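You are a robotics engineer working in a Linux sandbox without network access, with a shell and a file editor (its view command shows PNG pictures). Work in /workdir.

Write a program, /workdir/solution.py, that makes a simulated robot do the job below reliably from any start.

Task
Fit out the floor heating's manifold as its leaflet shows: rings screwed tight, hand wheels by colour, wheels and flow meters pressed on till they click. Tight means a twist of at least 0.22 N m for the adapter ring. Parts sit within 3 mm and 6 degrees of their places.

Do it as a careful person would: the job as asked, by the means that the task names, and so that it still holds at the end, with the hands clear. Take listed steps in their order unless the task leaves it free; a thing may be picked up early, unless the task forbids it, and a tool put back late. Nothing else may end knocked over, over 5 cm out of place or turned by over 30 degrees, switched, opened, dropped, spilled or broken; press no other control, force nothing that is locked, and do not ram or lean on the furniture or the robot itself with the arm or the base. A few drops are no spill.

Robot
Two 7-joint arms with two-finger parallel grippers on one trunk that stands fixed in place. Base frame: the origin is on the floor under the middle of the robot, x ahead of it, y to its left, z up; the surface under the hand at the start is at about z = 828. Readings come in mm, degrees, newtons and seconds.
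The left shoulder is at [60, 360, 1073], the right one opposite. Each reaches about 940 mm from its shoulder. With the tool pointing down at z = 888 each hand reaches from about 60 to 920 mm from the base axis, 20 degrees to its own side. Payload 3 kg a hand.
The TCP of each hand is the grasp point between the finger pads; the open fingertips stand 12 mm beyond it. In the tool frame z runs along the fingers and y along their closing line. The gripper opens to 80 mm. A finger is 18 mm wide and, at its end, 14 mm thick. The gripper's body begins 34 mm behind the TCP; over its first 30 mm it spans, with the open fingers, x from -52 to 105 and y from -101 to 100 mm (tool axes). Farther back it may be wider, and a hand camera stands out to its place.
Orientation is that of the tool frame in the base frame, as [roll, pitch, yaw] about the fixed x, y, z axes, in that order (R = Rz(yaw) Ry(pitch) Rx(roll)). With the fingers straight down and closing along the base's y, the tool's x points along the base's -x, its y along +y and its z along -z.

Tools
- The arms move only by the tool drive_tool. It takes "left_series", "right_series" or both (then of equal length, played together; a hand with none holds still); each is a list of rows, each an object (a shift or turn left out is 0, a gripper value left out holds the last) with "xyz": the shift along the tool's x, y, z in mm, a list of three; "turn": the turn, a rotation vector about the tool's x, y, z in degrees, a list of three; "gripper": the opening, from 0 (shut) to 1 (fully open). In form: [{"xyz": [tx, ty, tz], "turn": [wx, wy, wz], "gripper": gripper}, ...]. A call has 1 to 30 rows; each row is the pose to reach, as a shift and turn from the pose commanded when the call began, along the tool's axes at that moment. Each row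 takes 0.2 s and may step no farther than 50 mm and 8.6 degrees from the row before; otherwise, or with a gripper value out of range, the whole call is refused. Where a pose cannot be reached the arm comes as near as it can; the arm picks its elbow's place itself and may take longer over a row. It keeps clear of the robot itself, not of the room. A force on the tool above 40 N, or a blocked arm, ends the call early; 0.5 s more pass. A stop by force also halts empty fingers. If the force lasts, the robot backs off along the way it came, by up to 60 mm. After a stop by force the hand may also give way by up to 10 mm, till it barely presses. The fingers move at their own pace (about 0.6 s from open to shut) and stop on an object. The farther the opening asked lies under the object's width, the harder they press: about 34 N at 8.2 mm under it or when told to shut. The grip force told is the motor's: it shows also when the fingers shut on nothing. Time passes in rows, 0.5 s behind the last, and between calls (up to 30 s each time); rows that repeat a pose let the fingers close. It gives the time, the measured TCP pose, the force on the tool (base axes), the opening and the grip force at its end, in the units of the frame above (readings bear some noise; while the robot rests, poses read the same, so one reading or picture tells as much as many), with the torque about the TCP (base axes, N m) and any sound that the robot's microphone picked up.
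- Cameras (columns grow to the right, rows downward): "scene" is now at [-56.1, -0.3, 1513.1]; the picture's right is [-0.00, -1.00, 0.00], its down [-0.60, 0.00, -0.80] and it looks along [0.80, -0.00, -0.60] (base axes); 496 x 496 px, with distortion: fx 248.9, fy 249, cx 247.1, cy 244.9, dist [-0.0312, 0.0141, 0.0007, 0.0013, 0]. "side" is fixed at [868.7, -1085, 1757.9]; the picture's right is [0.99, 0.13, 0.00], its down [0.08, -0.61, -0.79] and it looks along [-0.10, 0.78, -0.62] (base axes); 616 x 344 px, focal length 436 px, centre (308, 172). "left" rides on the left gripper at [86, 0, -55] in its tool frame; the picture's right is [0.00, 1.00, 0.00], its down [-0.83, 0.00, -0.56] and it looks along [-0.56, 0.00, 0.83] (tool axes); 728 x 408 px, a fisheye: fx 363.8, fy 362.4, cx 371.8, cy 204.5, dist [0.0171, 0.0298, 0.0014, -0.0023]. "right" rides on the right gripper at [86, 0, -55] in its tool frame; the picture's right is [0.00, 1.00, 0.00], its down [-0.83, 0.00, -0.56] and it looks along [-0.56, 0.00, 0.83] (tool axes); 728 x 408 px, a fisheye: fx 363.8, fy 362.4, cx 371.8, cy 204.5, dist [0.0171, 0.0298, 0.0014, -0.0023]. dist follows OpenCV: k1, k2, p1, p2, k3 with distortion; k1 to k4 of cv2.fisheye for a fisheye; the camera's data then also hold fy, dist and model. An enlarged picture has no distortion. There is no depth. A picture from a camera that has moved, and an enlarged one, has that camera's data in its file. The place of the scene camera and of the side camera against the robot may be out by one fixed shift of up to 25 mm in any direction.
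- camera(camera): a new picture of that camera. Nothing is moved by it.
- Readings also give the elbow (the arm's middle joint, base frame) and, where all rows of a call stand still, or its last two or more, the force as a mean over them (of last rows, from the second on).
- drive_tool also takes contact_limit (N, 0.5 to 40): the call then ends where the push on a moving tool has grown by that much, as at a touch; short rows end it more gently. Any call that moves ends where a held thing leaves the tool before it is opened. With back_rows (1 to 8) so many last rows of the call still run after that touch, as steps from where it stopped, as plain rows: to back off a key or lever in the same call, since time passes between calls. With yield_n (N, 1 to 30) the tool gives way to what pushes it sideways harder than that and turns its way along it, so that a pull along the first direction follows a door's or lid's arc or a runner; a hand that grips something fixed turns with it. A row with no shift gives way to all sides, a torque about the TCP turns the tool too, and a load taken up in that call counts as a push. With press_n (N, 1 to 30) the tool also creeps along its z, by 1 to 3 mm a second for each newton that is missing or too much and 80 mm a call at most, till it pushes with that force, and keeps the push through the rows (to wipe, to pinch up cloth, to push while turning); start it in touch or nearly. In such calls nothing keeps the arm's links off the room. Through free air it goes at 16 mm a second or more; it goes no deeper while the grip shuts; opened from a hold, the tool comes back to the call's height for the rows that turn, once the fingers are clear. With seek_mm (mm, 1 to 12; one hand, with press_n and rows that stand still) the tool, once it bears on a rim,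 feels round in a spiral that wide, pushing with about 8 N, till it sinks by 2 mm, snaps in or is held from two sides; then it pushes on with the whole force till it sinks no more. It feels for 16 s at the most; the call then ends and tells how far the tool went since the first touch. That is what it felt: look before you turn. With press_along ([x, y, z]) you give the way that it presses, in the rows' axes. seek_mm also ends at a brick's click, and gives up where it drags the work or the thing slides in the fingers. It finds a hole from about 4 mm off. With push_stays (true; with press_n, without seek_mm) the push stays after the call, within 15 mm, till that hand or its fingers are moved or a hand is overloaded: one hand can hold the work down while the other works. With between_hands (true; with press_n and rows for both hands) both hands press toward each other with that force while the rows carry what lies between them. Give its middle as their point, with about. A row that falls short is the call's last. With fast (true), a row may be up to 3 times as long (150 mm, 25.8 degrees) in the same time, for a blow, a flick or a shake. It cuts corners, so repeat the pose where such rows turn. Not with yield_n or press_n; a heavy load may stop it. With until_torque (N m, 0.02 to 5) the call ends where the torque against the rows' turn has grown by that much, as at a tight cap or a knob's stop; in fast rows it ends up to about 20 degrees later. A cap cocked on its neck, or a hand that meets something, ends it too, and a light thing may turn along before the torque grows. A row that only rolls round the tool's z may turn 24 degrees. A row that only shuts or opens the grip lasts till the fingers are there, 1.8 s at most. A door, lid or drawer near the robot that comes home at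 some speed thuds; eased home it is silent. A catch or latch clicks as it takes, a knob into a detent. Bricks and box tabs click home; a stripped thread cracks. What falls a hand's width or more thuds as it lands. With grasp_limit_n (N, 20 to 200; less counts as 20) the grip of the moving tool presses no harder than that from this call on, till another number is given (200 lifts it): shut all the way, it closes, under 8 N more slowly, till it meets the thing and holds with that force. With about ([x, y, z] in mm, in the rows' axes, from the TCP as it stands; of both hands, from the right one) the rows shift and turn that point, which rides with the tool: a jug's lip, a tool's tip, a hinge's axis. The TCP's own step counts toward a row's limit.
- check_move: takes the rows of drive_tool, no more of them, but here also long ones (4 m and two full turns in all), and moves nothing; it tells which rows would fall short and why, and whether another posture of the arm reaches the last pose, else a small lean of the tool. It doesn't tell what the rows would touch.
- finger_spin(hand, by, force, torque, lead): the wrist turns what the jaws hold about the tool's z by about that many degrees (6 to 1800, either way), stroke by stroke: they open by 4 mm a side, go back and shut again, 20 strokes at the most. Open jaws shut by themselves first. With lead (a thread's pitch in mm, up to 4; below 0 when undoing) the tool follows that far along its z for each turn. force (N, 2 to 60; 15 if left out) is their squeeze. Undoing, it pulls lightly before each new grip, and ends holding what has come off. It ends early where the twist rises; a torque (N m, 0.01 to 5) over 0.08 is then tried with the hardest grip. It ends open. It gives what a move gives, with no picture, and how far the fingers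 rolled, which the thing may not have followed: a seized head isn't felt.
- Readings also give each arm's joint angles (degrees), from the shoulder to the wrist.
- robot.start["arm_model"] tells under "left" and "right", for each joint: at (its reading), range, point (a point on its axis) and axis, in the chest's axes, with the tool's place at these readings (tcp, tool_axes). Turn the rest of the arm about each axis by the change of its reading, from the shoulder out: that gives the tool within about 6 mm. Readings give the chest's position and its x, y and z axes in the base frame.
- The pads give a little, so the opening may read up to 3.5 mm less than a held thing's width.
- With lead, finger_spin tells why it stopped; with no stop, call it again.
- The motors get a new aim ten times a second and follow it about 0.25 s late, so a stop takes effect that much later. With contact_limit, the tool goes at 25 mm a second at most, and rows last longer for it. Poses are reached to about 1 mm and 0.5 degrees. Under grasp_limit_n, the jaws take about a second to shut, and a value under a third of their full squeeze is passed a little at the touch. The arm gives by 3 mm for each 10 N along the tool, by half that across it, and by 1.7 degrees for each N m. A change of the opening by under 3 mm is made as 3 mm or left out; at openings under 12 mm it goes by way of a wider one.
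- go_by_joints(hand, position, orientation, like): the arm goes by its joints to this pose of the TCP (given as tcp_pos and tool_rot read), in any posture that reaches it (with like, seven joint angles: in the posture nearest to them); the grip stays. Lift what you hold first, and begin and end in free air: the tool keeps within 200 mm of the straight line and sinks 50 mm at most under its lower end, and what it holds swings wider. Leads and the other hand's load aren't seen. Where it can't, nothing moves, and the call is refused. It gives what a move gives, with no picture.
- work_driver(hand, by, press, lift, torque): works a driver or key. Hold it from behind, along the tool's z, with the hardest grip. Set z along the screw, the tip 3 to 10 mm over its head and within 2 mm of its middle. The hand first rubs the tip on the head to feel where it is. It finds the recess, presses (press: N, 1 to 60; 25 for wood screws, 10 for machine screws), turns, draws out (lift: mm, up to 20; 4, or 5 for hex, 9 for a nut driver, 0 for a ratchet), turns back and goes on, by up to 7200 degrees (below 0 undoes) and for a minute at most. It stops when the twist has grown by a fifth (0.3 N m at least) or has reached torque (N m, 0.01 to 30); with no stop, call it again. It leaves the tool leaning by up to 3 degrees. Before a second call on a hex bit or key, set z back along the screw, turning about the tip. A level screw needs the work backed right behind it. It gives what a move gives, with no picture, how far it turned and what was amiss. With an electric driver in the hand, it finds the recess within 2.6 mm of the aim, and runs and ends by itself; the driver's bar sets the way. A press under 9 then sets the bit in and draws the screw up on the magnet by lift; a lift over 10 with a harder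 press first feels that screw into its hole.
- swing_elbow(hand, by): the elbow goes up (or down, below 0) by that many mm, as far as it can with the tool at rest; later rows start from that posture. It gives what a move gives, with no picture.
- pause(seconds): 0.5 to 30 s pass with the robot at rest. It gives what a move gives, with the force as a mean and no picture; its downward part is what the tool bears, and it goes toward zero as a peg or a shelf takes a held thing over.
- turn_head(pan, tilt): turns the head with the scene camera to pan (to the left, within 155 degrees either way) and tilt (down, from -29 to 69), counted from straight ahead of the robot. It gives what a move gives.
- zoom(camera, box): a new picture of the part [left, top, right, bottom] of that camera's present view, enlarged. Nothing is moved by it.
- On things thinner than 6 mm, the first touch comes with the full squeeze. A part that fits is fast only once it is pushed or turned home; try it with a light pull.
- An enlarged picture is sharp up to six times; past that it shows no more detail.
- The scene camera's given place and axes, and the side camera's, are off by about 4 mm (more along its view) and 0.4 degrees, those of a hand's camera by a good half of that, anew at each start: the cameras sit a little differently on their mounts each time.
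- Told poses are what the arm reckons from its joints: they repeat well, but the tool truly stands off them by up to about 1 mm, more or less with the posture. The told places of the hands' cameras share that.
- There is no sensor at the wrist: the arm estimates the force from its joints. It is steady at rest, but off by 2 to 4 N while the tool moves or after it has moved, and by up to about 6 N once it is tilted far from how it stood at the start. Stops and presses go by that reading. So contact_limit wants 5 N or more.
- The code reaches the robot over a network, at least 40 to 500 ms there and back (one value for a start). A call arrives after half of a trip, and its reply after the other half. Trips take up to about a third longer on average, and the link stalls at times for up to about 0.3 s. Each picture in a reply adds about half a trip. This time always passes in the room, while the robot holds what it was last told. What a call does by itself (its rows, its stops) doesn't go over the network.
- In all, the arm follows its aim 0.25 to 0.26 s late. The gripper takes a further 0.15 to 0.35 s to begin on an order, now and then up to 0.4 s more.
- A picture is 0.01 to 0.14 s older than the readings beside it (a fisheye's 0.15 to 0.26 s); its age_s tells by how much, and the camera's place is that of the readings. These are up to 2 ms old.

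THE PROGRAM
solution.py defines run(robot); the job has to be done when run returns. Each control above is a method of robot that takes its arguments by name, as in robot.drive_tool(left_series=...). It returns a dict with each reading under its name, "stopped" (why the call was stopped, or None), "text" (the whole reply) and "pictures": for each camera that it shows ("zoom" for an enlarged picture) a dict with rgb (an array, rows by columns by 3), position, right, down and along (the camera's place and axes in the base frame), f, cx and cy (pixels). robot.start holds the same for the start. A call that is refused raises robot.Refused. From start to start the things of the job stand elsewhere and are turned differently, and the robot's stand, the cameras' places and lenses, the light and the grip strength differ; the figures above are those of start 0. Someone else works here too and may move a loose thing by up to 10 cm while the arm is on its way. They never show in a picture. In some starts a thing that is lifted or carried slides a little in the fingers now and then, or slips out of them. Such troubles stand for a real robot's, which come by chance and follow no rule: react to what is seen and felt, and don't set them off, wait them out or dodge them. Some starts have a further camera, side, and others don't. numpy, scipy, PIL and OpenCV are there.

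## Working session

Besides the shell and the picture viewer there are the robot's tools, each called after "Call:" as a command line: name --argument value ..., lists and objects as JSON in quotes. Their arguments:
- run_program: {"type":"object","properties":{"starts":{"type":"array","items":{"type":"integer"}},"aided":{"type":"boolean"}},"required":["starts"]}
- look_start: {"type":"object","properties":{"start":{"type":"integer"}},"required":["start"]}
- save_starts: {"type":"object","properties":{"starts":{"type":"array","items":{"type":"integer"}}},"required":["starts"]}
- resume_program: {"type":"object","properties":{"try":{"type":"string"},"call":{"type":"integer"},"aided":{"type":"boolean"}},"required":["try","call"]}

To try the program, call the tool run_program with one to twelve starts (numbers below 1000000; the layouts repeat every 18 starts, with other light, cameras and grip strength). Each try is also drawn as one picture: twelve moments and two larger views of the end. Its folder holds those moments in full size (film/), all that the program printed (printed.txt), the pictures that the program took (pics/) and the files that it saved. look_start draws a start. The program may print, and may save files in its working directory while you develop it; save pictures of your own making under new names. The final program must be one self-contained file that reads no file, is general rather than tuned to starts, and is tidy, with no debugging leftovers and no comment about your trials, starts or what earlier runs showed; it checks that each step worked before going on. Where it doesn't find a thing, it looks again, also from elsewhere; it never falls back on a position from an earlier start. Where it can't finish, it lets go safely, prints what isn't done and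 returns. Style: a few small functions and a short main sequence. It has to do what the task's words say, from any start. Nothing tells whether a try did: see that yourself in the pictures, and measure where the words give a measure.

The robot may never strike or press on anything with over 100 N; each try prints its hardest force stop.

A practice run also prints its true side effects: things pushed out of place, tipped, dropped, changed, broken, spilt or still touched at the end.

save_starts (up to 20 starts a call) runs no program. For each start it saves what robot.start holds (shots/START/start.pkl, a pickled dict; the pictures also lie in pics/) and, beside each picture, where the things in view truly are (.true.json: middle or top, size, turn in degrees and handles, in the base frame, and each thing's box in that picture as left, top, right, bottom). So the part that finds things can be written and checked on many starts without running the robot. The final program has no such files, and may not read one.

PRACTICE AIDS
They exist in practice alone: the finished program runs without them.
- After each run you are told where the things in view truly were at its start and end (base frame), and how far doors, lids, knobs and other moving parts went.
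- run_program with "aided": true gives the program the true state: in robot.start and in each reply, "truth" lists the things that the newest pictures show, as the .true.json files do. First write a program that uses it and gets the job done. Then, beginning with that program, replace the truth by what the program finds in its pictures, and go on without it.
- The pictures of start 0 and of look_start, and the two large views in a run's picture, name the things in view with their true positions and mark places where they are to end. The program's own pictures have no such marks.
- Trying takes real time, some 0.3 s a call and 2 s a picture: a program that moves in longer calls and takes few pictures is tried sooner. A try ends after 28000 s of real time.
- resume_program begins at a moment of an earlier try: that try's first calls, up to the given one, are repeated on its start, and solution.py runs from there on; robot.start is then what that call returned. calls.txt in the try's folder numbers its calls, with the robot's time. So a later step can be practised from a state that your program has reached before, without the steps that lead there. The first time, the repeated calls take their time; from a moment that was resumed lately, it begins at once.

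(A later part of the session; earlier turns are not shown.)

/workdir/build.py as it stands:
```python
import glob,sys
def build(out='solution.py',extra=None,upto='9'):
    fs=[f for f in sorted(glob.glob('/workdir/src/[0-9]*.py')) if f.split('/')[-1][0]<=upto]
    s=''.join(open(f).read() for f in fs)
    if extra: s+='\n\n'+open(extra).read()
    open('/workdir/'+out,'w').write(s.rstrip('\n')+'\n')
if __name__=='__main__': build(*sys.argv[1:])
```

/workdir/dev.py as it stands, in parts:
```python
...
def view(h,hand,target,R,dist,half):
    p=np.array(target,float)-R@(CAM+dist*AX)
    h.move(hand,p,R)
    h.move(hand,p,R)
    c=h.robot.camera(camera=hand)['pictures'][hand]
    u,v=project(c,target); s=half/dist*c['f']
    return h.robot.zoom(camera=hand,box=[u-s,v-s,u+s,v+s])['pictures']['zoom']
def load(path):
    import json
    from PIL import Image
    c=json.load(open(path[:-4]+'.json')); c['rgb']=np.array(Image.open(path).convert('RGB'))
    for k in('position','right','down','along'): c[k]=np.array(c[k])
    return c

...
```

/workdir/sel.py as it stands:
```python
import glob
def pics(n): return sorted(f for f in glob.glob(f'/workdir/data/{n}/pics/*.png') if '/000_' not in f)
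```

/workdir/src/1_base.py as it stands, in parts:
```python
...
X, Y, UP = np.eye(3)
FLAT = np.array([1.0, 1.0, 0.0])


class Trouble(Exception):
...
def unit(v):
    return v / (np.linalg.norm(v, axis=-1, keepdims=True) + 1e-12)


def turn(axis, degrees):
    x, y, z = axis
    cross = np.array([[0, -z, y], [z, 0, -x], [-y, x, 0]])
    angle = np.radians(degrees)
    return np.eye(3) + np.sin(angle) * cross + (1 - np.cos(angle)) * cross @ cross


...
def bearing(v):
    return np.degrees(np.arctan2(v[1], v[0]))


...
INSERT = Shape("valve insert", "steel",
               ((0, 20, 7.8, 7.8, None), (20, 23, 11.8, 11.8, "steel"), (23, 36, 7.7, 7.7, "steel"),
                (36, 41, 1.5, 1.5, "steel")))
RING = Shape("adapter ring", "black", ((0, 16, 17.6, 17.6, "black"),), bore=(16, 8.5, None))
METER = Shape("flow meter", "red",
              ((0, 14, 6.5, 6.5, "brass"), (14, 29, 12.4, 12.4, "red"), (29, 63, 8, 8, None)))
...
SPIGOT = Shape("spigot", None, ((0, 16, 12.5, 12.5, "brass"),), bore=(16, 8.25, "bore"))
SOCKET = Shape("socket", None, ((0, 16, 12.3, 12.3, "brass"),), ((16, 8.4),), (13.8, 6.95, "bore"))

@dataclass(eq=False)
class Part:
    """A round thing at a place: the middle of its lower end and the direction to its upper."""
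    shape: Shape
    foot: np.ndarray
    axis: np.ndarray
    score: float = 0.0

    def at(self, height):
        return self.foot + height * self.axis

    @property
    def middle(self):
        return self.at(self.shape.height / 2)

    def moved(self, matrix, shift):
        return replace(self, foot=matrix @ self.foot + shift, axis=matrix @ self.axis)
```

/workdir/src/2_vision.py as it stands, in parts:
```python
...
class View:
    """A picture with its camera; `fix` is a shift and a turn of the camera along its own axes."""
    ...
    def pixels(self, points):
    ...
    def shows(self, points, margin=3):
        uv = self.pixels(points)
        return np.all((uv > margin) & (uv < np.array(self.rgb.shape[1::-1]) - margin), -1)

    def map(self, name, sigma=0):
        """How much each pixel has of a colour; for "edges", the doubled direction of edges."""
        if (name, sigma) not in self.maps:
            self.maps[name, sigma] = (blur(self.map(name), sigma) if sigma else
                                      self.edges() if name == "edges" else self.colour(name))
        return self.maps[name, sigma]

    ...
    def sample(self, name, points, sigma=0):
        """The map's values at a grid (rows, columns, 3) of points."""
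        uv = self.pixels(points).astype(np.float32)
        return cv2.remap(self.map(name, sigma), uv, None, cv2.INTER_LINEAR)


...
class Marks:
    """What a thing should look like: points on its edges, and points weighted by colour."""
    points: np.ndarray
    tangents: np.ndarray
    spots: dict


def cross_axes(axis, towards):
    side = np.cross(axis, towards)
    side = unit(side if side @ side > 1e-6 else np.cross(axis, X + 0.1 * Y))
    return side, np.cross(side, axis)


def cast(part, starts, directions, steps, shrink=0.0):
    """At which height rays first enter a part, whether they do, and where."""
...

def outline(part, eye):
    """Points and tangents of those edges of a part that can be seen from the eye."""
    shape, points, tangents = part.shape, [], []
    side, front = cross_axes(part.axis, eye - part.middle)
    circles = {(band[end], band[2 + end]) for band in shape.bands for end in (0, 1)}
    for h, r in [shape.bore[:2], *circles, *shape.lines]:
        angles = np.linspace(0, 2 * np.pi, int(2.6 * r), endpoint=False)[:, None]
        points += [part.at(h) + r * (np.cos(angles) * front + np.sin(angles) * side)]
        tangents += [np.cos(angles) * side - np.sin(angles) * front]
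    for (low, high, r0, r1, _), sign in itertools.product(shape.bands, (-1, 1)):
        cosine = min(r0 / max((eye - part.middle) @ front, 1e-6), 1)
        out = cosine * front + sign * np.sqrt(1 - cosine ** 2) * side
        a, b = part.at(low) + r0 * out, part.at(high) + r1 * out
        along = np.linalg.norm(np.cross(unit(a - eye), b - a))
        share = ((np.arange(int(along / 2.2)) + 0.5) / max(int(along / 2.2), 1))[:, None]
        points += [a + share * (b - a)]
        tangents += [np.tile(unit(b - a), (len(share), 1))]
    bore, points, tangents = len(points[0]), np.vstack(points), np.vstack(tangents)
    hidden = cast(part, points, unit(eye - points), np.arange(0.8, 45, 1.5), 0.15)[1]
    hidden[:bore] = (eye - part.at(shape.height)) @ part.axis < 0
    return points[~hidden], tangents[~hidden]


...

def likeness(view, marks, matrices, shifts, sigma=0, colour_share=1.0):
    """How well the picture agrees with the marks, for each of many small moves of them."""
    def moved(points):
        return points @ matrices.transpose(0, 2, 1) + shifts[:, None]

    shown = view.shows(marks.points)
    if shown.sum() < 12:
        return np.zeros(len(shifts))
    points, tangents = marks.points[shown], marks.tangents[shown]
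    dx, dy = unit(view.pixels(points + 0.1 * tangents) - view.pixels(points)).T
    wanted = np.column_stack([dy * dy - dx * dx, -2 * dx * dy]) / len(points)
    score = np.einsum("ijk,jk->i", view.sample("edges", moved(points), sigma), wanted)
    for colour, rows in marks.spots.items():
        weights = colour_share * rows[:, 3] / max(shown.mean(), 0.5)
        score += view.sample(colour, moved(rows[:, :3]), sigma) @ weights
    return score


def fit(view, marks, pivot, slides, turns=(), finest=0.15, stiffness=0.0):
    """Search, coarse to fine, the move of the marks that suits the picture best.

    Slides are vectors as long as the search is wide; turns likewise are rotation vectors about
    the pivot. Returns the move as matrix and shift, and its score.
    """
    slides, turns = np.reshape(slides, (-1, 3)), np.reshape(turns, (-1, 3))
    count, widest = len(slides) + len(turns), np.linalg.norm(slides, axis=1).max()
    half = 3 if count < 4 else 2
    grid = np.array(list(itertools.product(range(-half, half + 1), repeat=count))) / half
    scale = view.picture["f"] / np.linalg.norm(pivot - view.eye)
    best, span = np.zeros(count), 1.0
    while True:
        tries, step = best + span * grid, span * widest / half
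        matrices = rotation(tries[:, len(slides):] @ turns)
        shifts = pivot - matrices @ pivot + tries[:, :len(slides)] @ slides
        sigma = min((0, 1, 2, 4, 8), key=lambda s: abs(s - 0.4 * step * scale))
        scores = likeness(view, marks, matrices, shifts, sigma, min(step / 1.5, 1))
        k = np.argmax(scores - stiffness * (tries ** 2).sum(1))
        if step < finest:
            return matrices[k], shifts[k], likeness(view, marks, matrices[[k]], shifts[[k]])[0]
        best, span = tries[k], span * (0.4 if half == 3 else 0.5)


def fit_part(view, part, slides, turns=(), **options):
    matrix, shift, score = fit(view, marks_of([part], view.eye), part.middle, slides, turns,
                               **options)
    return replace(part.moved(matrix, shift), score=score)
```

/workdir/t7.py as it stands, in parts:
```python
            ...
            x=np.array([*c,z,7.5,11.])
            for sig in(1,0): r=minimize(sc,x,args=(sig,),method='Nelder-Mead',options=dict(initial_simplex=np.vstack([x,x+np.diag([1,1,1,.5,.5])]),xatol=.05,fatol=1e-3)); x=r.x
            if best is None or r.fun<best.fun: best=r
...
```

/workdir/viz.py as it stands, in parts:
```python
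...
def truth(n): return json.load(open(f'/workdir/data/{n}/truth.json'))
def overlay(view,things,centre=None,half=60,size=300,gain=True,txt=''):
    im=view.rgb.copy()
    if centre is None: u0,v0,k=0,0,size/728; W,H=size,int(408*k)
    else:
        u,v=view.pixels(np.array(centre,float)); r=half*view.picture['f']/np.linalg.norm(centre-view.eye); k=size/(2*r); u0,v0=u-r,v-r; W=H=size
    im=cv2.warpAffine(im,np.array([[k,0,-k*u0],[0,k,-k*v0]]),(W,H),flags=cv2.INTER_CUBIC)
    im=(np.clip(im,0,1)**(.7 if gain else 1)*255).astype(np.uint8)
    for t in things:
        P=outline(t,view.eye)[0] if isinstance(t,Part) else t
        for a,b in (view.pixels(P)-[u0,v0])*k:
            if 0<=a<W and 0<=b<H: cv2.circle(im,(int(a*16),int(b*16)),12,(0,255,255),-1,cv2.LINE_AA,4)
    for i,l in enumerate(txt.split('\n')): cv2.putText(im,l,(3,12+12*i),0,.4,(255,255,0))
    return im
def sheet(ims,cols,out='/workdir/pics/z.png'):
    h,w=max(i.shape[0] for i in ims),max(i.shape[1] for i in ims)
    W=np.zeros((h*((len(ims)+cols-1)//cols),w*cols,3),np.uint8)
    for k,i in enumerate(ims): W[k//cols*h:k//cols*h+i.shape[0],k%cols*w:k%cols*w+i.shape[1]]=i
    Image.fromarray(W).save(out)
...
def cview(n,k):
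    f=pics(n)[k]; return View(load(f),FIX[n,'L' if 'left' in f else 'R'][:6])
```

```bash
cd /workdir
python3 - <<'E'
s=open('src/2_vision.py').read()
a=s.index('def outline(part, eye):'); b=s.index('def likeness(')
s=s[:a]+'''def unhidden(points, eye, parts, reach=60):
    """Which points no part hides from the eye."""
    rays, free = unit(eye - points), np.ones(len(points), bool)
    for part in parts:
        near = free & (np.linalg.norm(np.cross(rays, part.middle - points), axis=1)
                       < np.hypot(part.shape.height / 2, part.shape.radius))
        free[near] = ~cast(part, points[near], rays[near], np.arange(0.8, reach, 1.5), 0.15)[1]
    return free


def outline(part, eye):
    """Points and tangents of those edges of a part that can be seen from the eye."""
    shape, points, tangents = part.shape, [], []
    side, front = cross_axes(part.axis, eye - part.middle)
    circles = {(band[end], band[2 + end]) for band in shape.bands for end in (0, 1)}
    for h, r in [shape.bore[:2], *circles, *shape.lines]:
        angles = np.linspace(0, 2 * np.pi, int(2.6 * r), endpoint=False)[:, None]
        points += [part.at(h) + r * (np.cos(angles) * front + np.sin(angles) * side)]
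        tangents += [np.cos(angles) * side - np.sin(angles) * front]
    for (low, high, r0, r1, _), sign in itertools.product(shape.bands, (-1, 1)):
        cosine = min(r0 / max((eye - part.middle) @ front, 1e-6), 1)
        out = cosine * front + sign * np.sqrt(1 - cosine ** 2) * side
        a, b = part.at(low) + r0 * out, part.at(high) + r1 * out
        count = int(np.linalg.norm(np.cross(unit(a - eye), b - a)) / 2.2)
        points += [a + (np.arange(count)[:, None] + 0.5) / max(count, 1) * (b - a)]
        tangents += [np.tile(unit(b - a), (count, 1))]
    bore, points, tangents = len(points[0]), np.vstack(points), np.vstack(tangents)
    seen = unhidden(points, eye, [part])
    seen[:bore] = (eye - part.at(shape.height)) @ part.axis > 0
    return np.column_stack([points, tangents])[seen]


def colour_spots(part, eye):
    """Points that should show a colour (weight > 0) or should not show the main one (< 0)."""
    shape, gaze = part.shape, unit(part.middle - eye)
    side, along = cross_axes(gaze, part.axis)
    step, reach = max(shape.radius / 5, 2), np.hypot(shape.height / 2, shape.radius)
    u, v = np.meshgrid(*(np.arange(-(size // step) - 3, size // step + 4) * step
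                         for size in (shape.radius, reach)))
    plane = part.middle + u.reshape(-1, 1) * side + v.reshape(-1, 1) * along
    h, hit, points = cast(part, plane, unit(plane - eye), np.arange(-reach, reach, 1.2))
    colours = np.array([band[4] for band in shape.bands], object)[
        np.searchsorted([band[1] for band in shape.bands[:-1]], h)]
    rays, mouth = plane - eye, part.at(shape.bore[0]) - eye
    off = rays * (mouth @ part.axis / (rays @ part.axis + 1e-9))[:, None] - mouth
    if mouth @ part.axis < 0:
        colours[np.linalg.norm(off, axis=1) < shape.bore[1]] = shape.bore[2]
    points, spots = np.where(hit[:, None], points, plane), {}
    for colour in set(colours[hit]) - {None}:
        own = hit & (colours == colour)
        weights = own / np.sum(hit & colours.astype(bool))
        if colour == shape.colour:
            grown = cv2.dilate(own.reshape(u.shape).astype(np.uint8), np.ones((5, 5)))
            halo = (grown.ravel() > 0) & ~hit
            weights = weights - halo / max(halo.sum(), 1)
        spots[colour] = np.column_stack([points, weights])[weights != 0]
    return spots


def marks_of(parts, eye, screens=()):
    """The marks of some parts, without those that they or the screens hide from each other."""
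    edges, spots = [], {}
    for part in parts:
        others = [other for other in (*parts, *screens) if other is not part]
        rows = outline(part, eye)
        edges.append(rows[unhidden(rows[:, :3], eye, others, 90)])
        for colour, rows in colour_spots(part, eye).items():
            spots.setdefault(colour, []).append(rows[unhidden(rows[:, :3], eye, others, 90)])
    spots = {colour: np.vstack(rows) for colour, rows in spots.items()}
    total = sum(np.maximum(rows[:, 3], 0).sum() for rows in spots.values())
    return Marks(np.vstack(edges), {colour: rows * [1, 1, 1, 1 / max(total, 0.3)]
                                    for colour, rows in spots.items() if len(rows)})


def colour_likeness(view, spots, matrices, shifts, sigma):
    return sum(view.sample(colour, rows[:, :3] @ matrices + shifts[:, None], sigma) @ rows[:, 3]
               for colour, rows in spots.items())


def likeness(view, marks, matrices, shifts, sigma=0, colour_share=1.0):
    """How well the picture agrees with the marks, for each of many small moves of them."""
    shown = view.shows(marks.edges[:, :3])
    if shown.sum() < 12:
        return np.zeros(len(shifts))
    points, tangents = np.hsplit(marks.edges[shown], 2)
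    dx, dy = unit(view.pixels(points + 0.1 * tangents) - view.pixels(points)).T
    wanted = np.column_stack([dy * dy - dx * dx, -2 * dx * dy]) / len(points)
    matrices = matrices.transpose(0, 2, 1)
    edges = view.sample("edges", points @ matrices + shifts[:, None], sigma)
    colours = colour_likeness(view, marks.spots, matrices, shifts, sigma)
    return np.einsum("ijk,jk->i", edges, wanted) + colour_share * colours / max(shown.mean(), 0.4)


'''+s[s.index('def fit(view'):]
s=s.replace('''    """What a thing should look like: points on its edges, and points weighted by colour."""
    points: np.ndarray
    tangents: np.ndarray
    spots: dict
''','''    """What a thing should look like.

    Edges are rows of point and tangent; spots are, for each colour, rows of point and weight.
    """
    edges: np.ndarray
    spots: dict
''')
s=s.replace('''def fit_part(view, part, slides, turns=(), **options):
    matrix, shift, score = fit(view, marks_of([part], view.eye), part.middle, slides, turns,
                               **options)
    return replace(part.moved(matrix, shift), score=score)
''','''def fit_part(view, part, slides, turns=(), screens=(), **options):
    marks = marks_of([part], view.eye, screens)
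    matrix, shift, score = fit(view, marks, part.middle, slides, turns, **options)
    return replace(part.moved(matrix, shift), score=score)


def scan(view, marks, pivot, reach, step, yaws=(0,), most=1):
    """The level moves, within reach, at which the colours of the marks suit best."""
    gx, gy = np.meshgrid(*(np.arange(-size, size + 1, step) for size in reach))
    offsets = gx.reshape(-1, 1) * X + gy.reshape(-1, 1) * Y
    every = 1 + sum(map(len, marks.spots.values())) // 160
    spots = {colour: rows[::every] * [1, 1, 1, every] for colour, rows in marks.spots.items()}
    sigma = 2 if step * view.picture["f"] > 4 * np.linalg.norm(pivot - view.eye) else 1
    matrices = [turn(UP, yaw) for yaw in yaws]
    scores = np.array([colour_likeness(view, spots, m.T, offsets + pivot - m @ pivot, sigma)
                       for m in matrices])
    best = scores.max(0).reshape(gx.shape).astype(np.float32)
    peaks = np.flatnonzero((best == cv2.dilate(best, np.ones((7, 7)))) & (best > 0.15))
    moves = []
    for k in peaks[np.argsort(-best.ravel()[peaks])][:most]:
        matrix = matrices[scores[:, k].argmax()]
        moves.append((matrix, offsets[k] + pivot - matrix @ pivot))
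    return moves
''')
open('src/2_vision.py','w').write(s)

s=open('src/1_base.py').read()
s=s.replace('''FLAT = np.array([1.0, 1.0, 0.0])
''','''FLAT = np.array([1.0, 1.0, 0.0])
COUNTER = 828.0
''')
s+='''
@dataclass(eq=False)
class Stand:
    """Something that stands on the counter: its middle there and its axes (x away, y left)."""
    origin: np.ndarray
    axes: np.ndarray
    score: float = 0.0

    def place(self, *local):
        return self.origin + self.axes @ np.array(local, float)

    def local(self, point):
        return (point - self.origin) @ self.axes

    def moved(self, matrix, shift):
        return replace(self, origin=matrix @ self.origin + shift, axes=matrix @ self.axes)


@dataclass(eq=False)
class Tray(Stand):
    colour: str = ""
    HALF, FLOOR, RIM = np.array([100.0, 129.5]), 4.0, 12.5
    CUPS = {"green tray": [(48.3, y, 11.5, 18) for y in (96, 32, -32, -96)],
            "white tray": [(x, y, 10.3, 16) for x, y in
                           ((49.5, -45), (-20.4, -45), (19.6, -98), (-55.3, -98))]}

    def holds(self, point):
        return bool(np.all(abs(self.local(point)[:2]) < self.HALF))

    def corners(self, inset=0.0):
        x, y = self.HALF - inset
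        return [self.place(a * x, b * y, self.RIM) for a, b in ((1, 1), (1, -1), (-1, -1), (-1, 1))]

    def marks(self, eye):
        corners, edges = self.corners(), []
        for a, b in zip(corners, np.roll(corners, 1, 0)):
            edges += [[*point, *unit(b - a)] for point in np.linspace(a, b, 40)[3:-3]]
        rim = self.local(np.array(edges)[::3, :3])
        spots = [[*self.place(*point * [scale, scale, 1]), weight / len(rim)] for point in rim
                 for scale, weight in ((0.5, 0.3), (0.8, 0.3), (0.95, 0.4), (1.08, -1))]
        return Marks(np.array(edges), {self.colour: np.array(spots)})


@dataclass(eq=False)
class Manifold(Stand):
    """Stations count from left to right; `fitted` lists (shape, station) of what is on it."""
    fitted: tuple = ()
    ACROSS = (93.0, 31.0, -31.0, -93.0)
    BACK, FRONT = 42.0, -36.2

    def seat(self, shape, station):
        """A part as it sits when it is home."""
        x, z = {SPIGOT: (self.BACK, 64), INSERT: (self.BACK, 60), RING: (self.BACK, 72),
                SOCKET: (self.FRONT, 48), METER: (self.FRONT, 50)}.get(shape, (self.BACK, 79))
        return Part(shape, self.place(x, self.ACROSS[station], z), UP)

    def parts(self):
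        own = itertools.product((SPIGOT, SOCKET), range(4))
        return [self.seat(shape, station) for shape, station in (*own, *self.fitted)]

    def marks(self, eye, screens=()):
        return marks_of(self.parts(), eye, screens)

'''
open('src/1_base.py','w').write(s)
E
sed -i 's/outline(t,view.eye)\[0\]/outline(t,view.eye)[:,:3]/' viz.py
cat > src/3_find.py <<'E'

def refit_stand(view, stand, span=6.0, **options):
    marks = stand.marks(view.eye, **options)
    matrix, shift, score = fit(view, marks, stand.origin, [span * X, span * Y], [span * UP / 2.4])
    return replace(stand.moved(matrix, shift), score=score)


def find_stand(view, guess, reach):
    """Look for the manifold or a tray within reach of a guess."""
    moves = scan(view, guess.marks(view.eye), guess.origin, reach, 6, np.arange(-24, 25, 4), 3)
    found = [refit_stand(view, guess.moved(*move), 9) for move in moves]
    return refit_stand(view, max(found, key=lambda stand: stand.score), 3) if found else guess

E
cat > t8.py <<'E'
from viz import *
import pickle
out={}
for n in range(18):
    m=truth(n)[0]; line=f'{n:2d}'; t=time.time()
    for nm,v in (('sc',View(load(f'data/{n}/pics/000_scene.png'))),('L',cview(n,0)),('R',cview(n,1))):
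        M=find_stand(v,Manifold(np.array([700.,0,COUNTER]),np.eye(3)),(200,250))
        line+=f" {nm} {M.score:.2f} {np.r_[M.origin[:2]-m['centre'][:2],bearing(M.axes[:,0])-90-m['yaw']].round(1)}"
    for k,k2,c,s in ((0,2,'green tray',1),(1,3,'white tray',-1)):
        T=find_stand(cview(n,k),Tray(np.array([*m['centre'][:2],COUNTER])+s*310*Y,np.eye(3),colour=c),(120,120))
        T2=refit_stand(cview(n,k2),T); out[n,c]=(T2.origin,T2.axes)
        line+=f" {c[0]} {T.score:.2f} {T2.score:.2f} {(T2.origin-m['centre'])[:2].round(0)} {(T2.origin-T.origin)[:2].round(1)}"
    print(line,round(time.time()-t,1))
pickle.dump(out,open('trays.pkl','wb'))
E
python3 t8.py
```

```text
 0 sc 0.89 [-11.  -31.9  -1.5] L 1.21 [-0.1 -0.1 -0.2] R 1.18 [-0.5 -0.  -0.3] g 2.15 2.13 [-56. 315.] [2.2 0.1] w 1.76 1.93 [ -47. -338.] [-2.8  2.4] 3.4
 1 sc 0.89 [ -6.8 -26.   -0.4] L 1.29 [0.7 0.3 0.9] R 1.42 [0.8 1.2 0.4] g 2.12 2.15 [ 20. 327.] [ 4.1 -0.1] w 1.78 2.02 [   5. -315.] [-0.3  0. ] 3.1
 2 sc 0.83 [ 6.2 33.1  0.1] L 1.02 [ 0.3 -0.  -0.2] R 1.14 [ 1.1 -1.  -0.3] g 2.00 2.11 [-16. 326.] [5.2 0. ] w 1.53 1.86 [ -18. -313.] [1.  0.8] 3.1
 3 sc 0.80 [-48.9 -29.2  -3.8] L 1.18 [-0.  -0.8  0.4] R 1.26 [0.1 0.2 0.1] g 2.18 2.17 [-53. 321.] [ 1.8 -0.4] w 1.86 1.89 [ -43. -331.] [2.4 0.7] 3.2
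 4 sc 1.08 [ 8.  19.3  0.7] L 0.78 [-8.2 33.9  0.4] R 1.39 [-0.6  1.4  0.4] g 2.09 1.97 [-35. 311.] [ 3.2 -0.1] w 1.70 1.81 [ -35. -318.] [1.1 0.4] 3.1
 5 sc 1.21 [  3.6 -23.5   0.6] L 0.80 [ -7.9 -23.1  -0.5] R 1.45 [ 0.6 -0.6  0.1] g 2.23 2.19 [-34. 326.] [1.7 0.5] w 1.90 1.94 [ -19. -337.] [-2.7  0.4] 3.1
 6 sc 0.81 [-40.3  58.  -11.8] L 0.79 [-12.4 -21.4  -0.4] R 1.51 [ 0.3  0.  -0.3] g 2.14 2.19 [ -9. 322.] [ 3.2 -0.2] w 1.61 1.99 [  23. -333.] [1.2 1.3] 3.1
 7 sc 0.94 [-20.3 -19.2   0.7] L 1.40 [-0.7 -0.1  0.5] R 1.44 [-0.3 -2.1  0.2] g 2.26 2.22 [  2. 324.] [1.  0.5] w 1.82 1.76 [ -18. -317.] [0.2 4. ] 3.0
 8 sc 0.82 [-33.4 -47.   -3.3] L 0.64 [-18.4  34.6  -1. ] R 1.12 [0.1 1.4 0. ] g 1.89 2.01 [-51. 320.] [6.  0.8] w 1.57 1.87 [ -40. -327.] [1. 2.] 3.1
 9 sc 0.84 [-20.5 -25.6   1.1] L 1.20 [ 1.  -0.3  0.2] R 0.71 [ -5.3 -33.8  -1.9] g 2.19 2.23 [-20. 318.] [2.5 0.3] w 1.65 1.89 [ -22. -328.] [ 0.7 -0.6] 3.1
10 sc 0.84 [-11.9  21.5  -0.6] L 1.28 [ 1.1 -0.8 -0.1] R 1.26 [ 0.7 -0.  -0.2] g 2.17 2.20 [-11. 315.] [2.5 0.1] w 1.57 1.99 [   6. -321.] [ 0.8 -1.8] 3.0
11 sc 0.83 [-21.9  -7.2  -1.5] L 1.34 [ 0.  -0.3  0.1] R 1.54 [ 0.5 -0.2  0.3] g 2.23 2.25 [ -2. 306.] [1.7 0.1] w 1.69 1.80 [   6. -349.] [-3.5  0.3] 3.0
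12 sc 0.92 [-13.9 -15.7  -0.7] L 0.76 [-99.2  20.9   0.9] R 0.99 [-1.4  0.2 -0.6] g 2.09 2.07 [-27. 310.] [ 6.  -0.6] w 1.55 1.83 [ -32. -336.] [0.1 0.6] 3.0
13 sc 1.12 [ 5.6 -4.8 -1.3] L 1.61 [-0.3 -0.5 -0.6] R 1.47 [-0.7  0.4  0. ] g 2.16 2.11 [ 15. 330.] [2.1 2.2] w 1.78 1.80 [  20. -321.] [ 3.8 -4.1] 3.0
14 sc 0.82 [-36.4  -7.3  -1.9] L 0.73 [ -5.6 -13.   20.8] R 0.70 [-98.4 -46.9   0.6] g 2.12 2.18 [-38. 318.] [-0.9 -2.8] w 1.57 1.88 [ -37. -326.] [ 0.5 -0.9] 3.0
15 sc 0.87 [-14.  -22.   -1.1] L 1.29 [0.3 2.1 0.4] R 1.32 [-1.   0.8  0.1] g 2.11 2.11 [ 15. 325.] [2.9 0.3] w 1.80 1.94 [  12. -316.] [ 1.5 -0.4] 3.0
16 sc 1.02 [-9.2 22.7 -0.5] L 0.73 [-13.4  31.7  -0.4] R 1.24 [ 0.3 -0.7  0.1] g 1.85 2.10 [-24. 325.] [4.8 1.7] w 1.57 1.93 [ -46. -329.] [ 0.7 -1.5] 2.9
17 sc 1.22 [-8.5 20.9  0.3] L 1.30 [1.  0.7 0.6] R 1.49 [0.5 1.2 0.5] g 2.19 2.16 [-44. 325.] [2.  0.6] w 1.83 2.12 [ -25. -327.] [0.7 0.3] 2.9
```

```bash
cd /workdir && cat > t9.py <<'E'
from viz import *
TR=pickle.load(open('trays.pkl','rb')); ims=[]
for n,c,ks in ((10,'white tray',(3,1)),(5,'green tray',(2,0))):
  for k in ks:
    v=cview(n,k); T=Tray(*TR[n,c],colour=c)
    for p in ((-95,-120),(-95,120),(95,-120),(95,60)):
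        ims.append(overlay(v,[T.marks(v.eye).edges[:,:3]],T.place(*p,10),30,300))
sheet(ims,4)
E
python3 t9.py
```

```text
(no output)
```

View /workdir/pics/z.png

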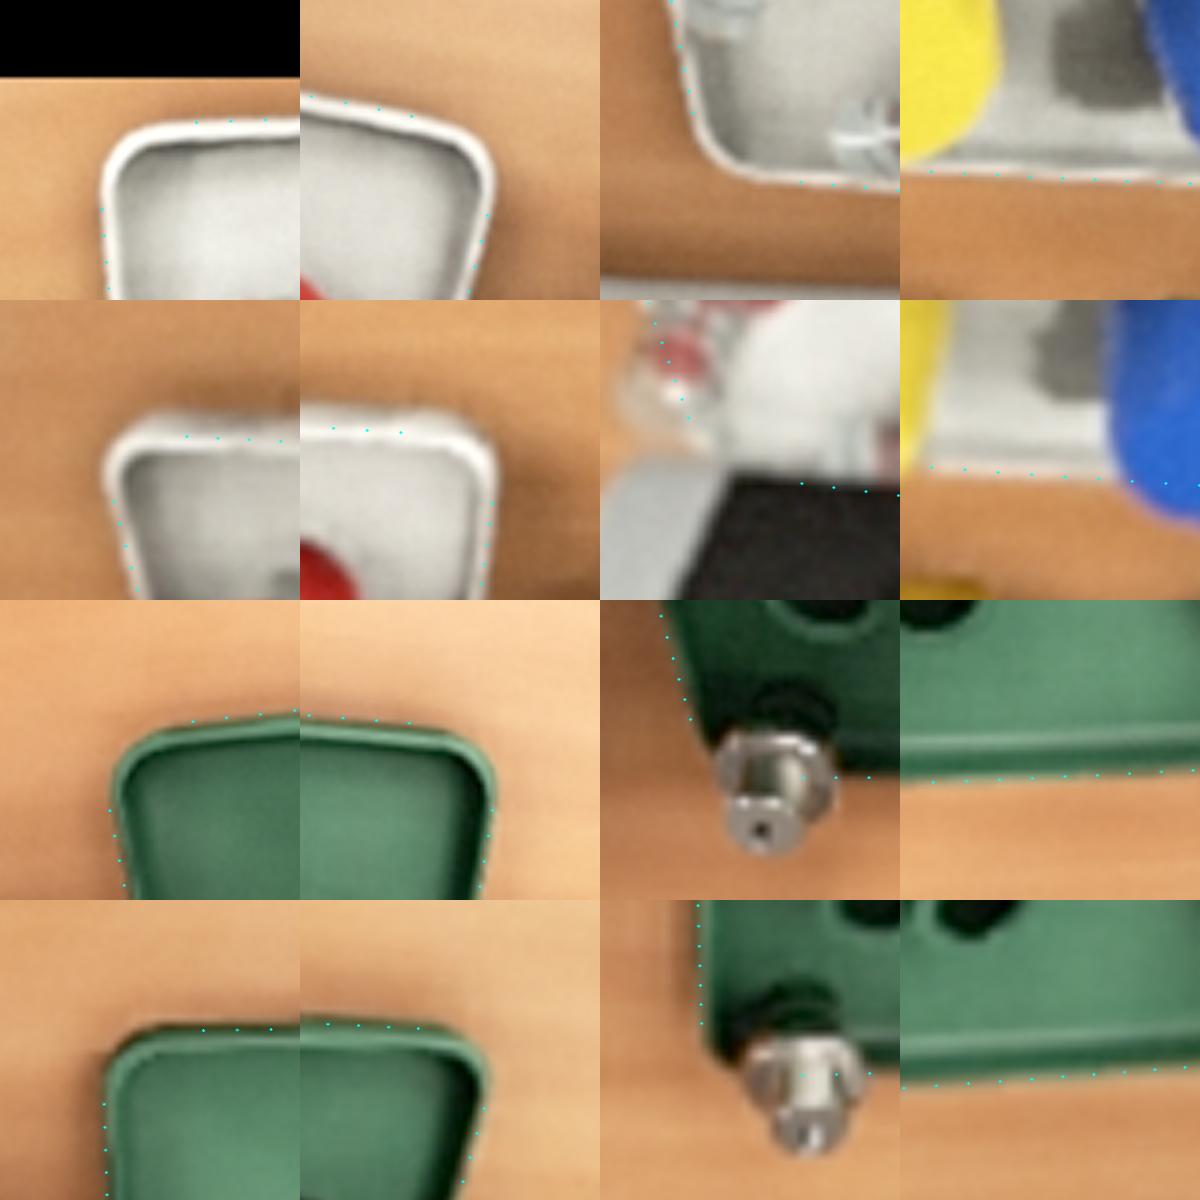

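```bash
cd /workdir && cat > t10.py <<'E'
from viz import *
from scipy.optimize import minimize
TR=pickle.load(open('trays.pkl','rb'))
def edges(T,a,b,z,eye):
    e=T.local(eye); E=[]
    for s in(-1,1):
        if s*e[0]<a-10: E+=[[*T.place(s*a,y,z),*T.axes[:,1]] for y in np.arange(-110,111,5)]
        if s*e[1]<b-10: E+=[[*T.place(x,s*b,z),*T.axes[:,0]] for x in np.arange(-80,81,5)]
    return np.array(E)
for c,ks in (('green tray',(2,0,4,5)),('white tray',(3,1,7,8))):
    R=[]
    for n in range(0,18,2):
        V=[cview(n,k) for k in ks]; T0=Tray(*TR[n,c],colour=c)
        for v in V: v.maps['w',0]=v.map('wood')
        def sc(x,sig):
            T=Tray(T0.origin+[x[0],x[1],0],turn(UP,x[2])@T0.axes); tot=0
            for v in V:
                E=edges(T,*x[3:6],v.eye); E=E[v.shows(E[:,:3])&(v.pixels(E[:,:3])[:,1]<285)]
                if len(E)<12: continue
                out=unit(np.cross(E[:,3:],UP)); out*=np.sign(((E[:,:3]-T.origin)*out).sum(1))[:,None]
                tot+=len(E)*(likeness(v,Marks(E,{}),np.eye(3)[None],np.zeros((1,3)),sig)[0]+(v.sample('wood',(E[:,:3]+2.5*out)[None])-v.sample('wood',(E[:,:3]-2.5*out)[None])).mean())
            return -tot
        x=np.array([0,0,0,98,128,14.])
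        for sig in(1,0): r=minimize(sc,x,args=(sig,),method='Nelder-Mead',options=dict(initial_simplex=np.vstack([x,x+np.diag([1,1,.5,1,1,2])]),xatol=.05,fatol=1e-1)); x=r.x
        R.append(x)
    print(c,np.median(R,0),np.std(R,0))
E
python3 t10.py
```

```text
green tray [  1.98   0.34  -0.08  98.85 129.84  11.87] [3.89 0.59 0.12 1.74 2.32 4.91]
white tray [ -0.12   0.11   0.02  99.2  130.29  12.84] [2.46 0.99 0.18 3.04 0.95 1.81]
```

```bash
cd /workdir && python3 - <<'E'
s=open('src/1_base.py').read()
a=s.index('    def marks(self, eye):\n        corners'); b=s.index('@dataclass(eq=False)\nclass Manifold')
s=s[:a]+'''    def marks(self, eye):
        corners, edges, spots = self.corners(), [], []
        for a, b in zip(corners, np.roll(corners, -1, 0)):
            out = np.cross(UP, unit(b - a))
            line = np.linspace(a, b, 40)[3:-3]
            if (eye - a) @ out > 0.35 * (eye - a) @ UP:
                line = line - 3.5 * out - (self.RIM - 2) * UP
            edges += [[*point, *unit(b - a)] for point in line]
            spots += [[*point + off * out, weight / 28] for point in line[2::5] for off, weight in
                      ((-45, 0.3), (-12, 0.3), (-2.5, 0.4), (2.5, -0.6), (9, -0.4))]
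        return Marks(np.array(edges), {self.colour: np.array(spots)})


'''+s[b:]
s=s.replace("np.array([100.0, 129.5])","np.array([99.0, 130.0])")
open('src/1_base.py','w').write(s)
s=open('src/2_vision.py').read()
s=s.replace('''        weights = own / np.sum(hit & colours.astype(bool))
''','''        weights = own / np.sqrt(own.sum() * np.sum(hit & colours.astype(bool)))
''')
s=s.replace('''    every = 1 + sum(map(len, marks.spots.values())) // 160
    spots = {colour: rows[::every] * [1, 1, 1, every] for colour, rows in marks.spots.items()}
''','''    every = {colour: 1 + len(rows) // 140 for colour, rows in marks.spots.items()}
    spots = {colour: rows[::every[colour]] * [1, 1, 1, every[colour]]
             for colour, rows in marks.spots.items()}
''')
open('src/2_vision.py','w').write(s)
s=open('t8.py').read()
s=s.replace("(('sc',View(load(f'data/{n}/pics/000_scene.png'))),('L',cview(n,0)),('R',cview(n,1)))","(('sc',View(load(f'data/{n}/pics/000_scene.png'))),('L',cview(n,0)),('R',cview(n,1)),('near',View(load(pics(n)[4+n%6]))))").replace(".round(1)}\"\n    for k,k2","[:2].round(0)}\"\n    for k,k2").replace("{(T2.origin-m['centre'])[:2].round(0)} ","")
open('t8.py','w').write(s)
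E
python3 t8.py
```

```text
 0 sc 0.77 [-11. -32.] L 1.18 [-0. -0.] R 1.13 [-1. -0.] near 1.66 [0. 0.] g 1.95 2.01 [-1.4  0.1] w 1.72 2.04 [ 3.  -0.1] 4.2
 1 sc 0.78 [ -7. -26.] L 1.24 [1. 0.] R 1.34 [1. 1.] near 1.69 [1. 1.] g 1.87 1.93 [ 1.9 -0.4] w 1.66 1.92 [1.3 0.2] 4.4
 2 sc 0.79 [ 6. 33.] L 0.66 [-5. 46.] R 1.10 [ 1. -1.] near 1.77 [ 3. -2.] g 1.87 1.89 [ 4.7 -0.3] w 1.34 1.90 [ 0.3 -0.3] 4.7
 3 sc 0.70 [-49. -29.] L 1.14 [-0. -1.] R 1.20 [-0.  0.] near 1.30 [3. 0.] g 1.96 2.04 [-1.8 -0.3] w 1.69 1.86 [-1.3 -0.1] 4.7
 4 sc 0.96 [ 8. 19.] L 1.18 [0. 1.] R 1.34 [-1.  1.] near 1.56 [0. 0.] g 1.87 1.88 [2.5 1.2] w 1.59 1.74 [3.7 0.8] 4.8
 5 sc 0.83 [-20. -50.] L 1.35 [1. 1.] R 1.35 [ 1. -1.] near 1.68 [1. 1.] g 1.92 1.98 [1.1 0.7] w 1.73 2.00 [3.7 0. ] 4.6
 6 sc 0.71 [-40.  58.] L 1.19 [1. 0.] R 1.42 [0. 0.] near 1.47 [ 2. -1.] g 1.93 1.90 [-1.7  0. ] w 1.59 1.91 [1.5 0.6] 5.0
 7 sc 0.83 [-20. -19.] L 1.37 [-1. -0.] R 1.39 [-0. -2.] near 1.43 [-3. -1.] g 1.97 1.99 [0.8 0.6] w 1.76 1.74 [0.1 0. ] 4.7
 8 sc 0.71 [-34. -47.] L 0.62 [-8. 31.] R 1.02 [0. 1.] near 1.68 [ -3. -63.] g 1.67 1.89 [2.9 0.5] w 1.52 1.90 [0.2 0.6] 5.1
 9 sc 0.72 [-20. -26.] L 1.14 [ 1. -0.] R 1.09 [-1. -0.] near 1.33 [-3. -0.] g 1.92 2.03 [0.5 0. ] w 1.63 1.94 [ 1.7 -0.2] 4.7
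10 sc 0.76 [-12.  21.] L 1.23 [ 1. -1.] R 1.19 [ 1. -0.] near 1.64 [ 0. -1.] g 1.89 1.95 [0.6 0.1] w 1.48 2.04 [ 1.4 -0.6] 4.7
11 sc 0.72 [-22.  -7.] L 1.29 [ 0. -0.] R 1.50 [ 0. -0.] near 1.73 [ 1. -1.] g 1.92 2.01 [-2.   0.2] w 1.56 1.79 [-2.  -0.8] 4.7
12 sc 0.83 [11. 35.] L 0.69 [-99.  21.] R 0.96 [-1.  0.] near 1.44 [-4. -2.] g 1.78 1.94 [ 2.7 -0.4] w 1.38 1.79 [-3.7 -1.2] 4.6
13 sc 1.01 [ 6. -5.] L 1.57 [-0. -0.] R 1.37 [-1.  0.] near 1.55 [-0. -1.] g 1.99 1.99 [1.1 2.1] w 1.67 1.89 [2.7 0.7] 5.6
14 sc 0.75 [-13.  45.] L 0.61 [-13.  48.] R 0.67 [-98. -47.] near 1.67 [-2.  2.] g 1.76 1.88 [ 0.7 -2.6] w 1.48 1.91 [ 0.  -0.8] 5.1
15 sc 0.76 [-14. -22.] L 1.23 [0. 2.] R 1.27 [-1.  1.] near 1.59 [-3.  3.] g 1.90 1.96 [1.2 0. ] w 1.77 1.96 [2.7 0.1] 5.7
16 sc 0.92 [-9. 23.] L 0.65 [-13.  32.] R 1.17 [ 0. -1.] near 1.54 [-2. -1.] g 1.59 1.95 [4.  1.7] w 1.56 1.93 [0.3 0.8] 5.8
17 sc 1.10 [-8. 21.] L 1.26 [1. 1.] R 1.43 [1. 1.] near 1.11 [-2.  2.] g 1.83 1.89 [1.7 0.6] w 1.71 1.91 [2.9 0.9] 5.8
```

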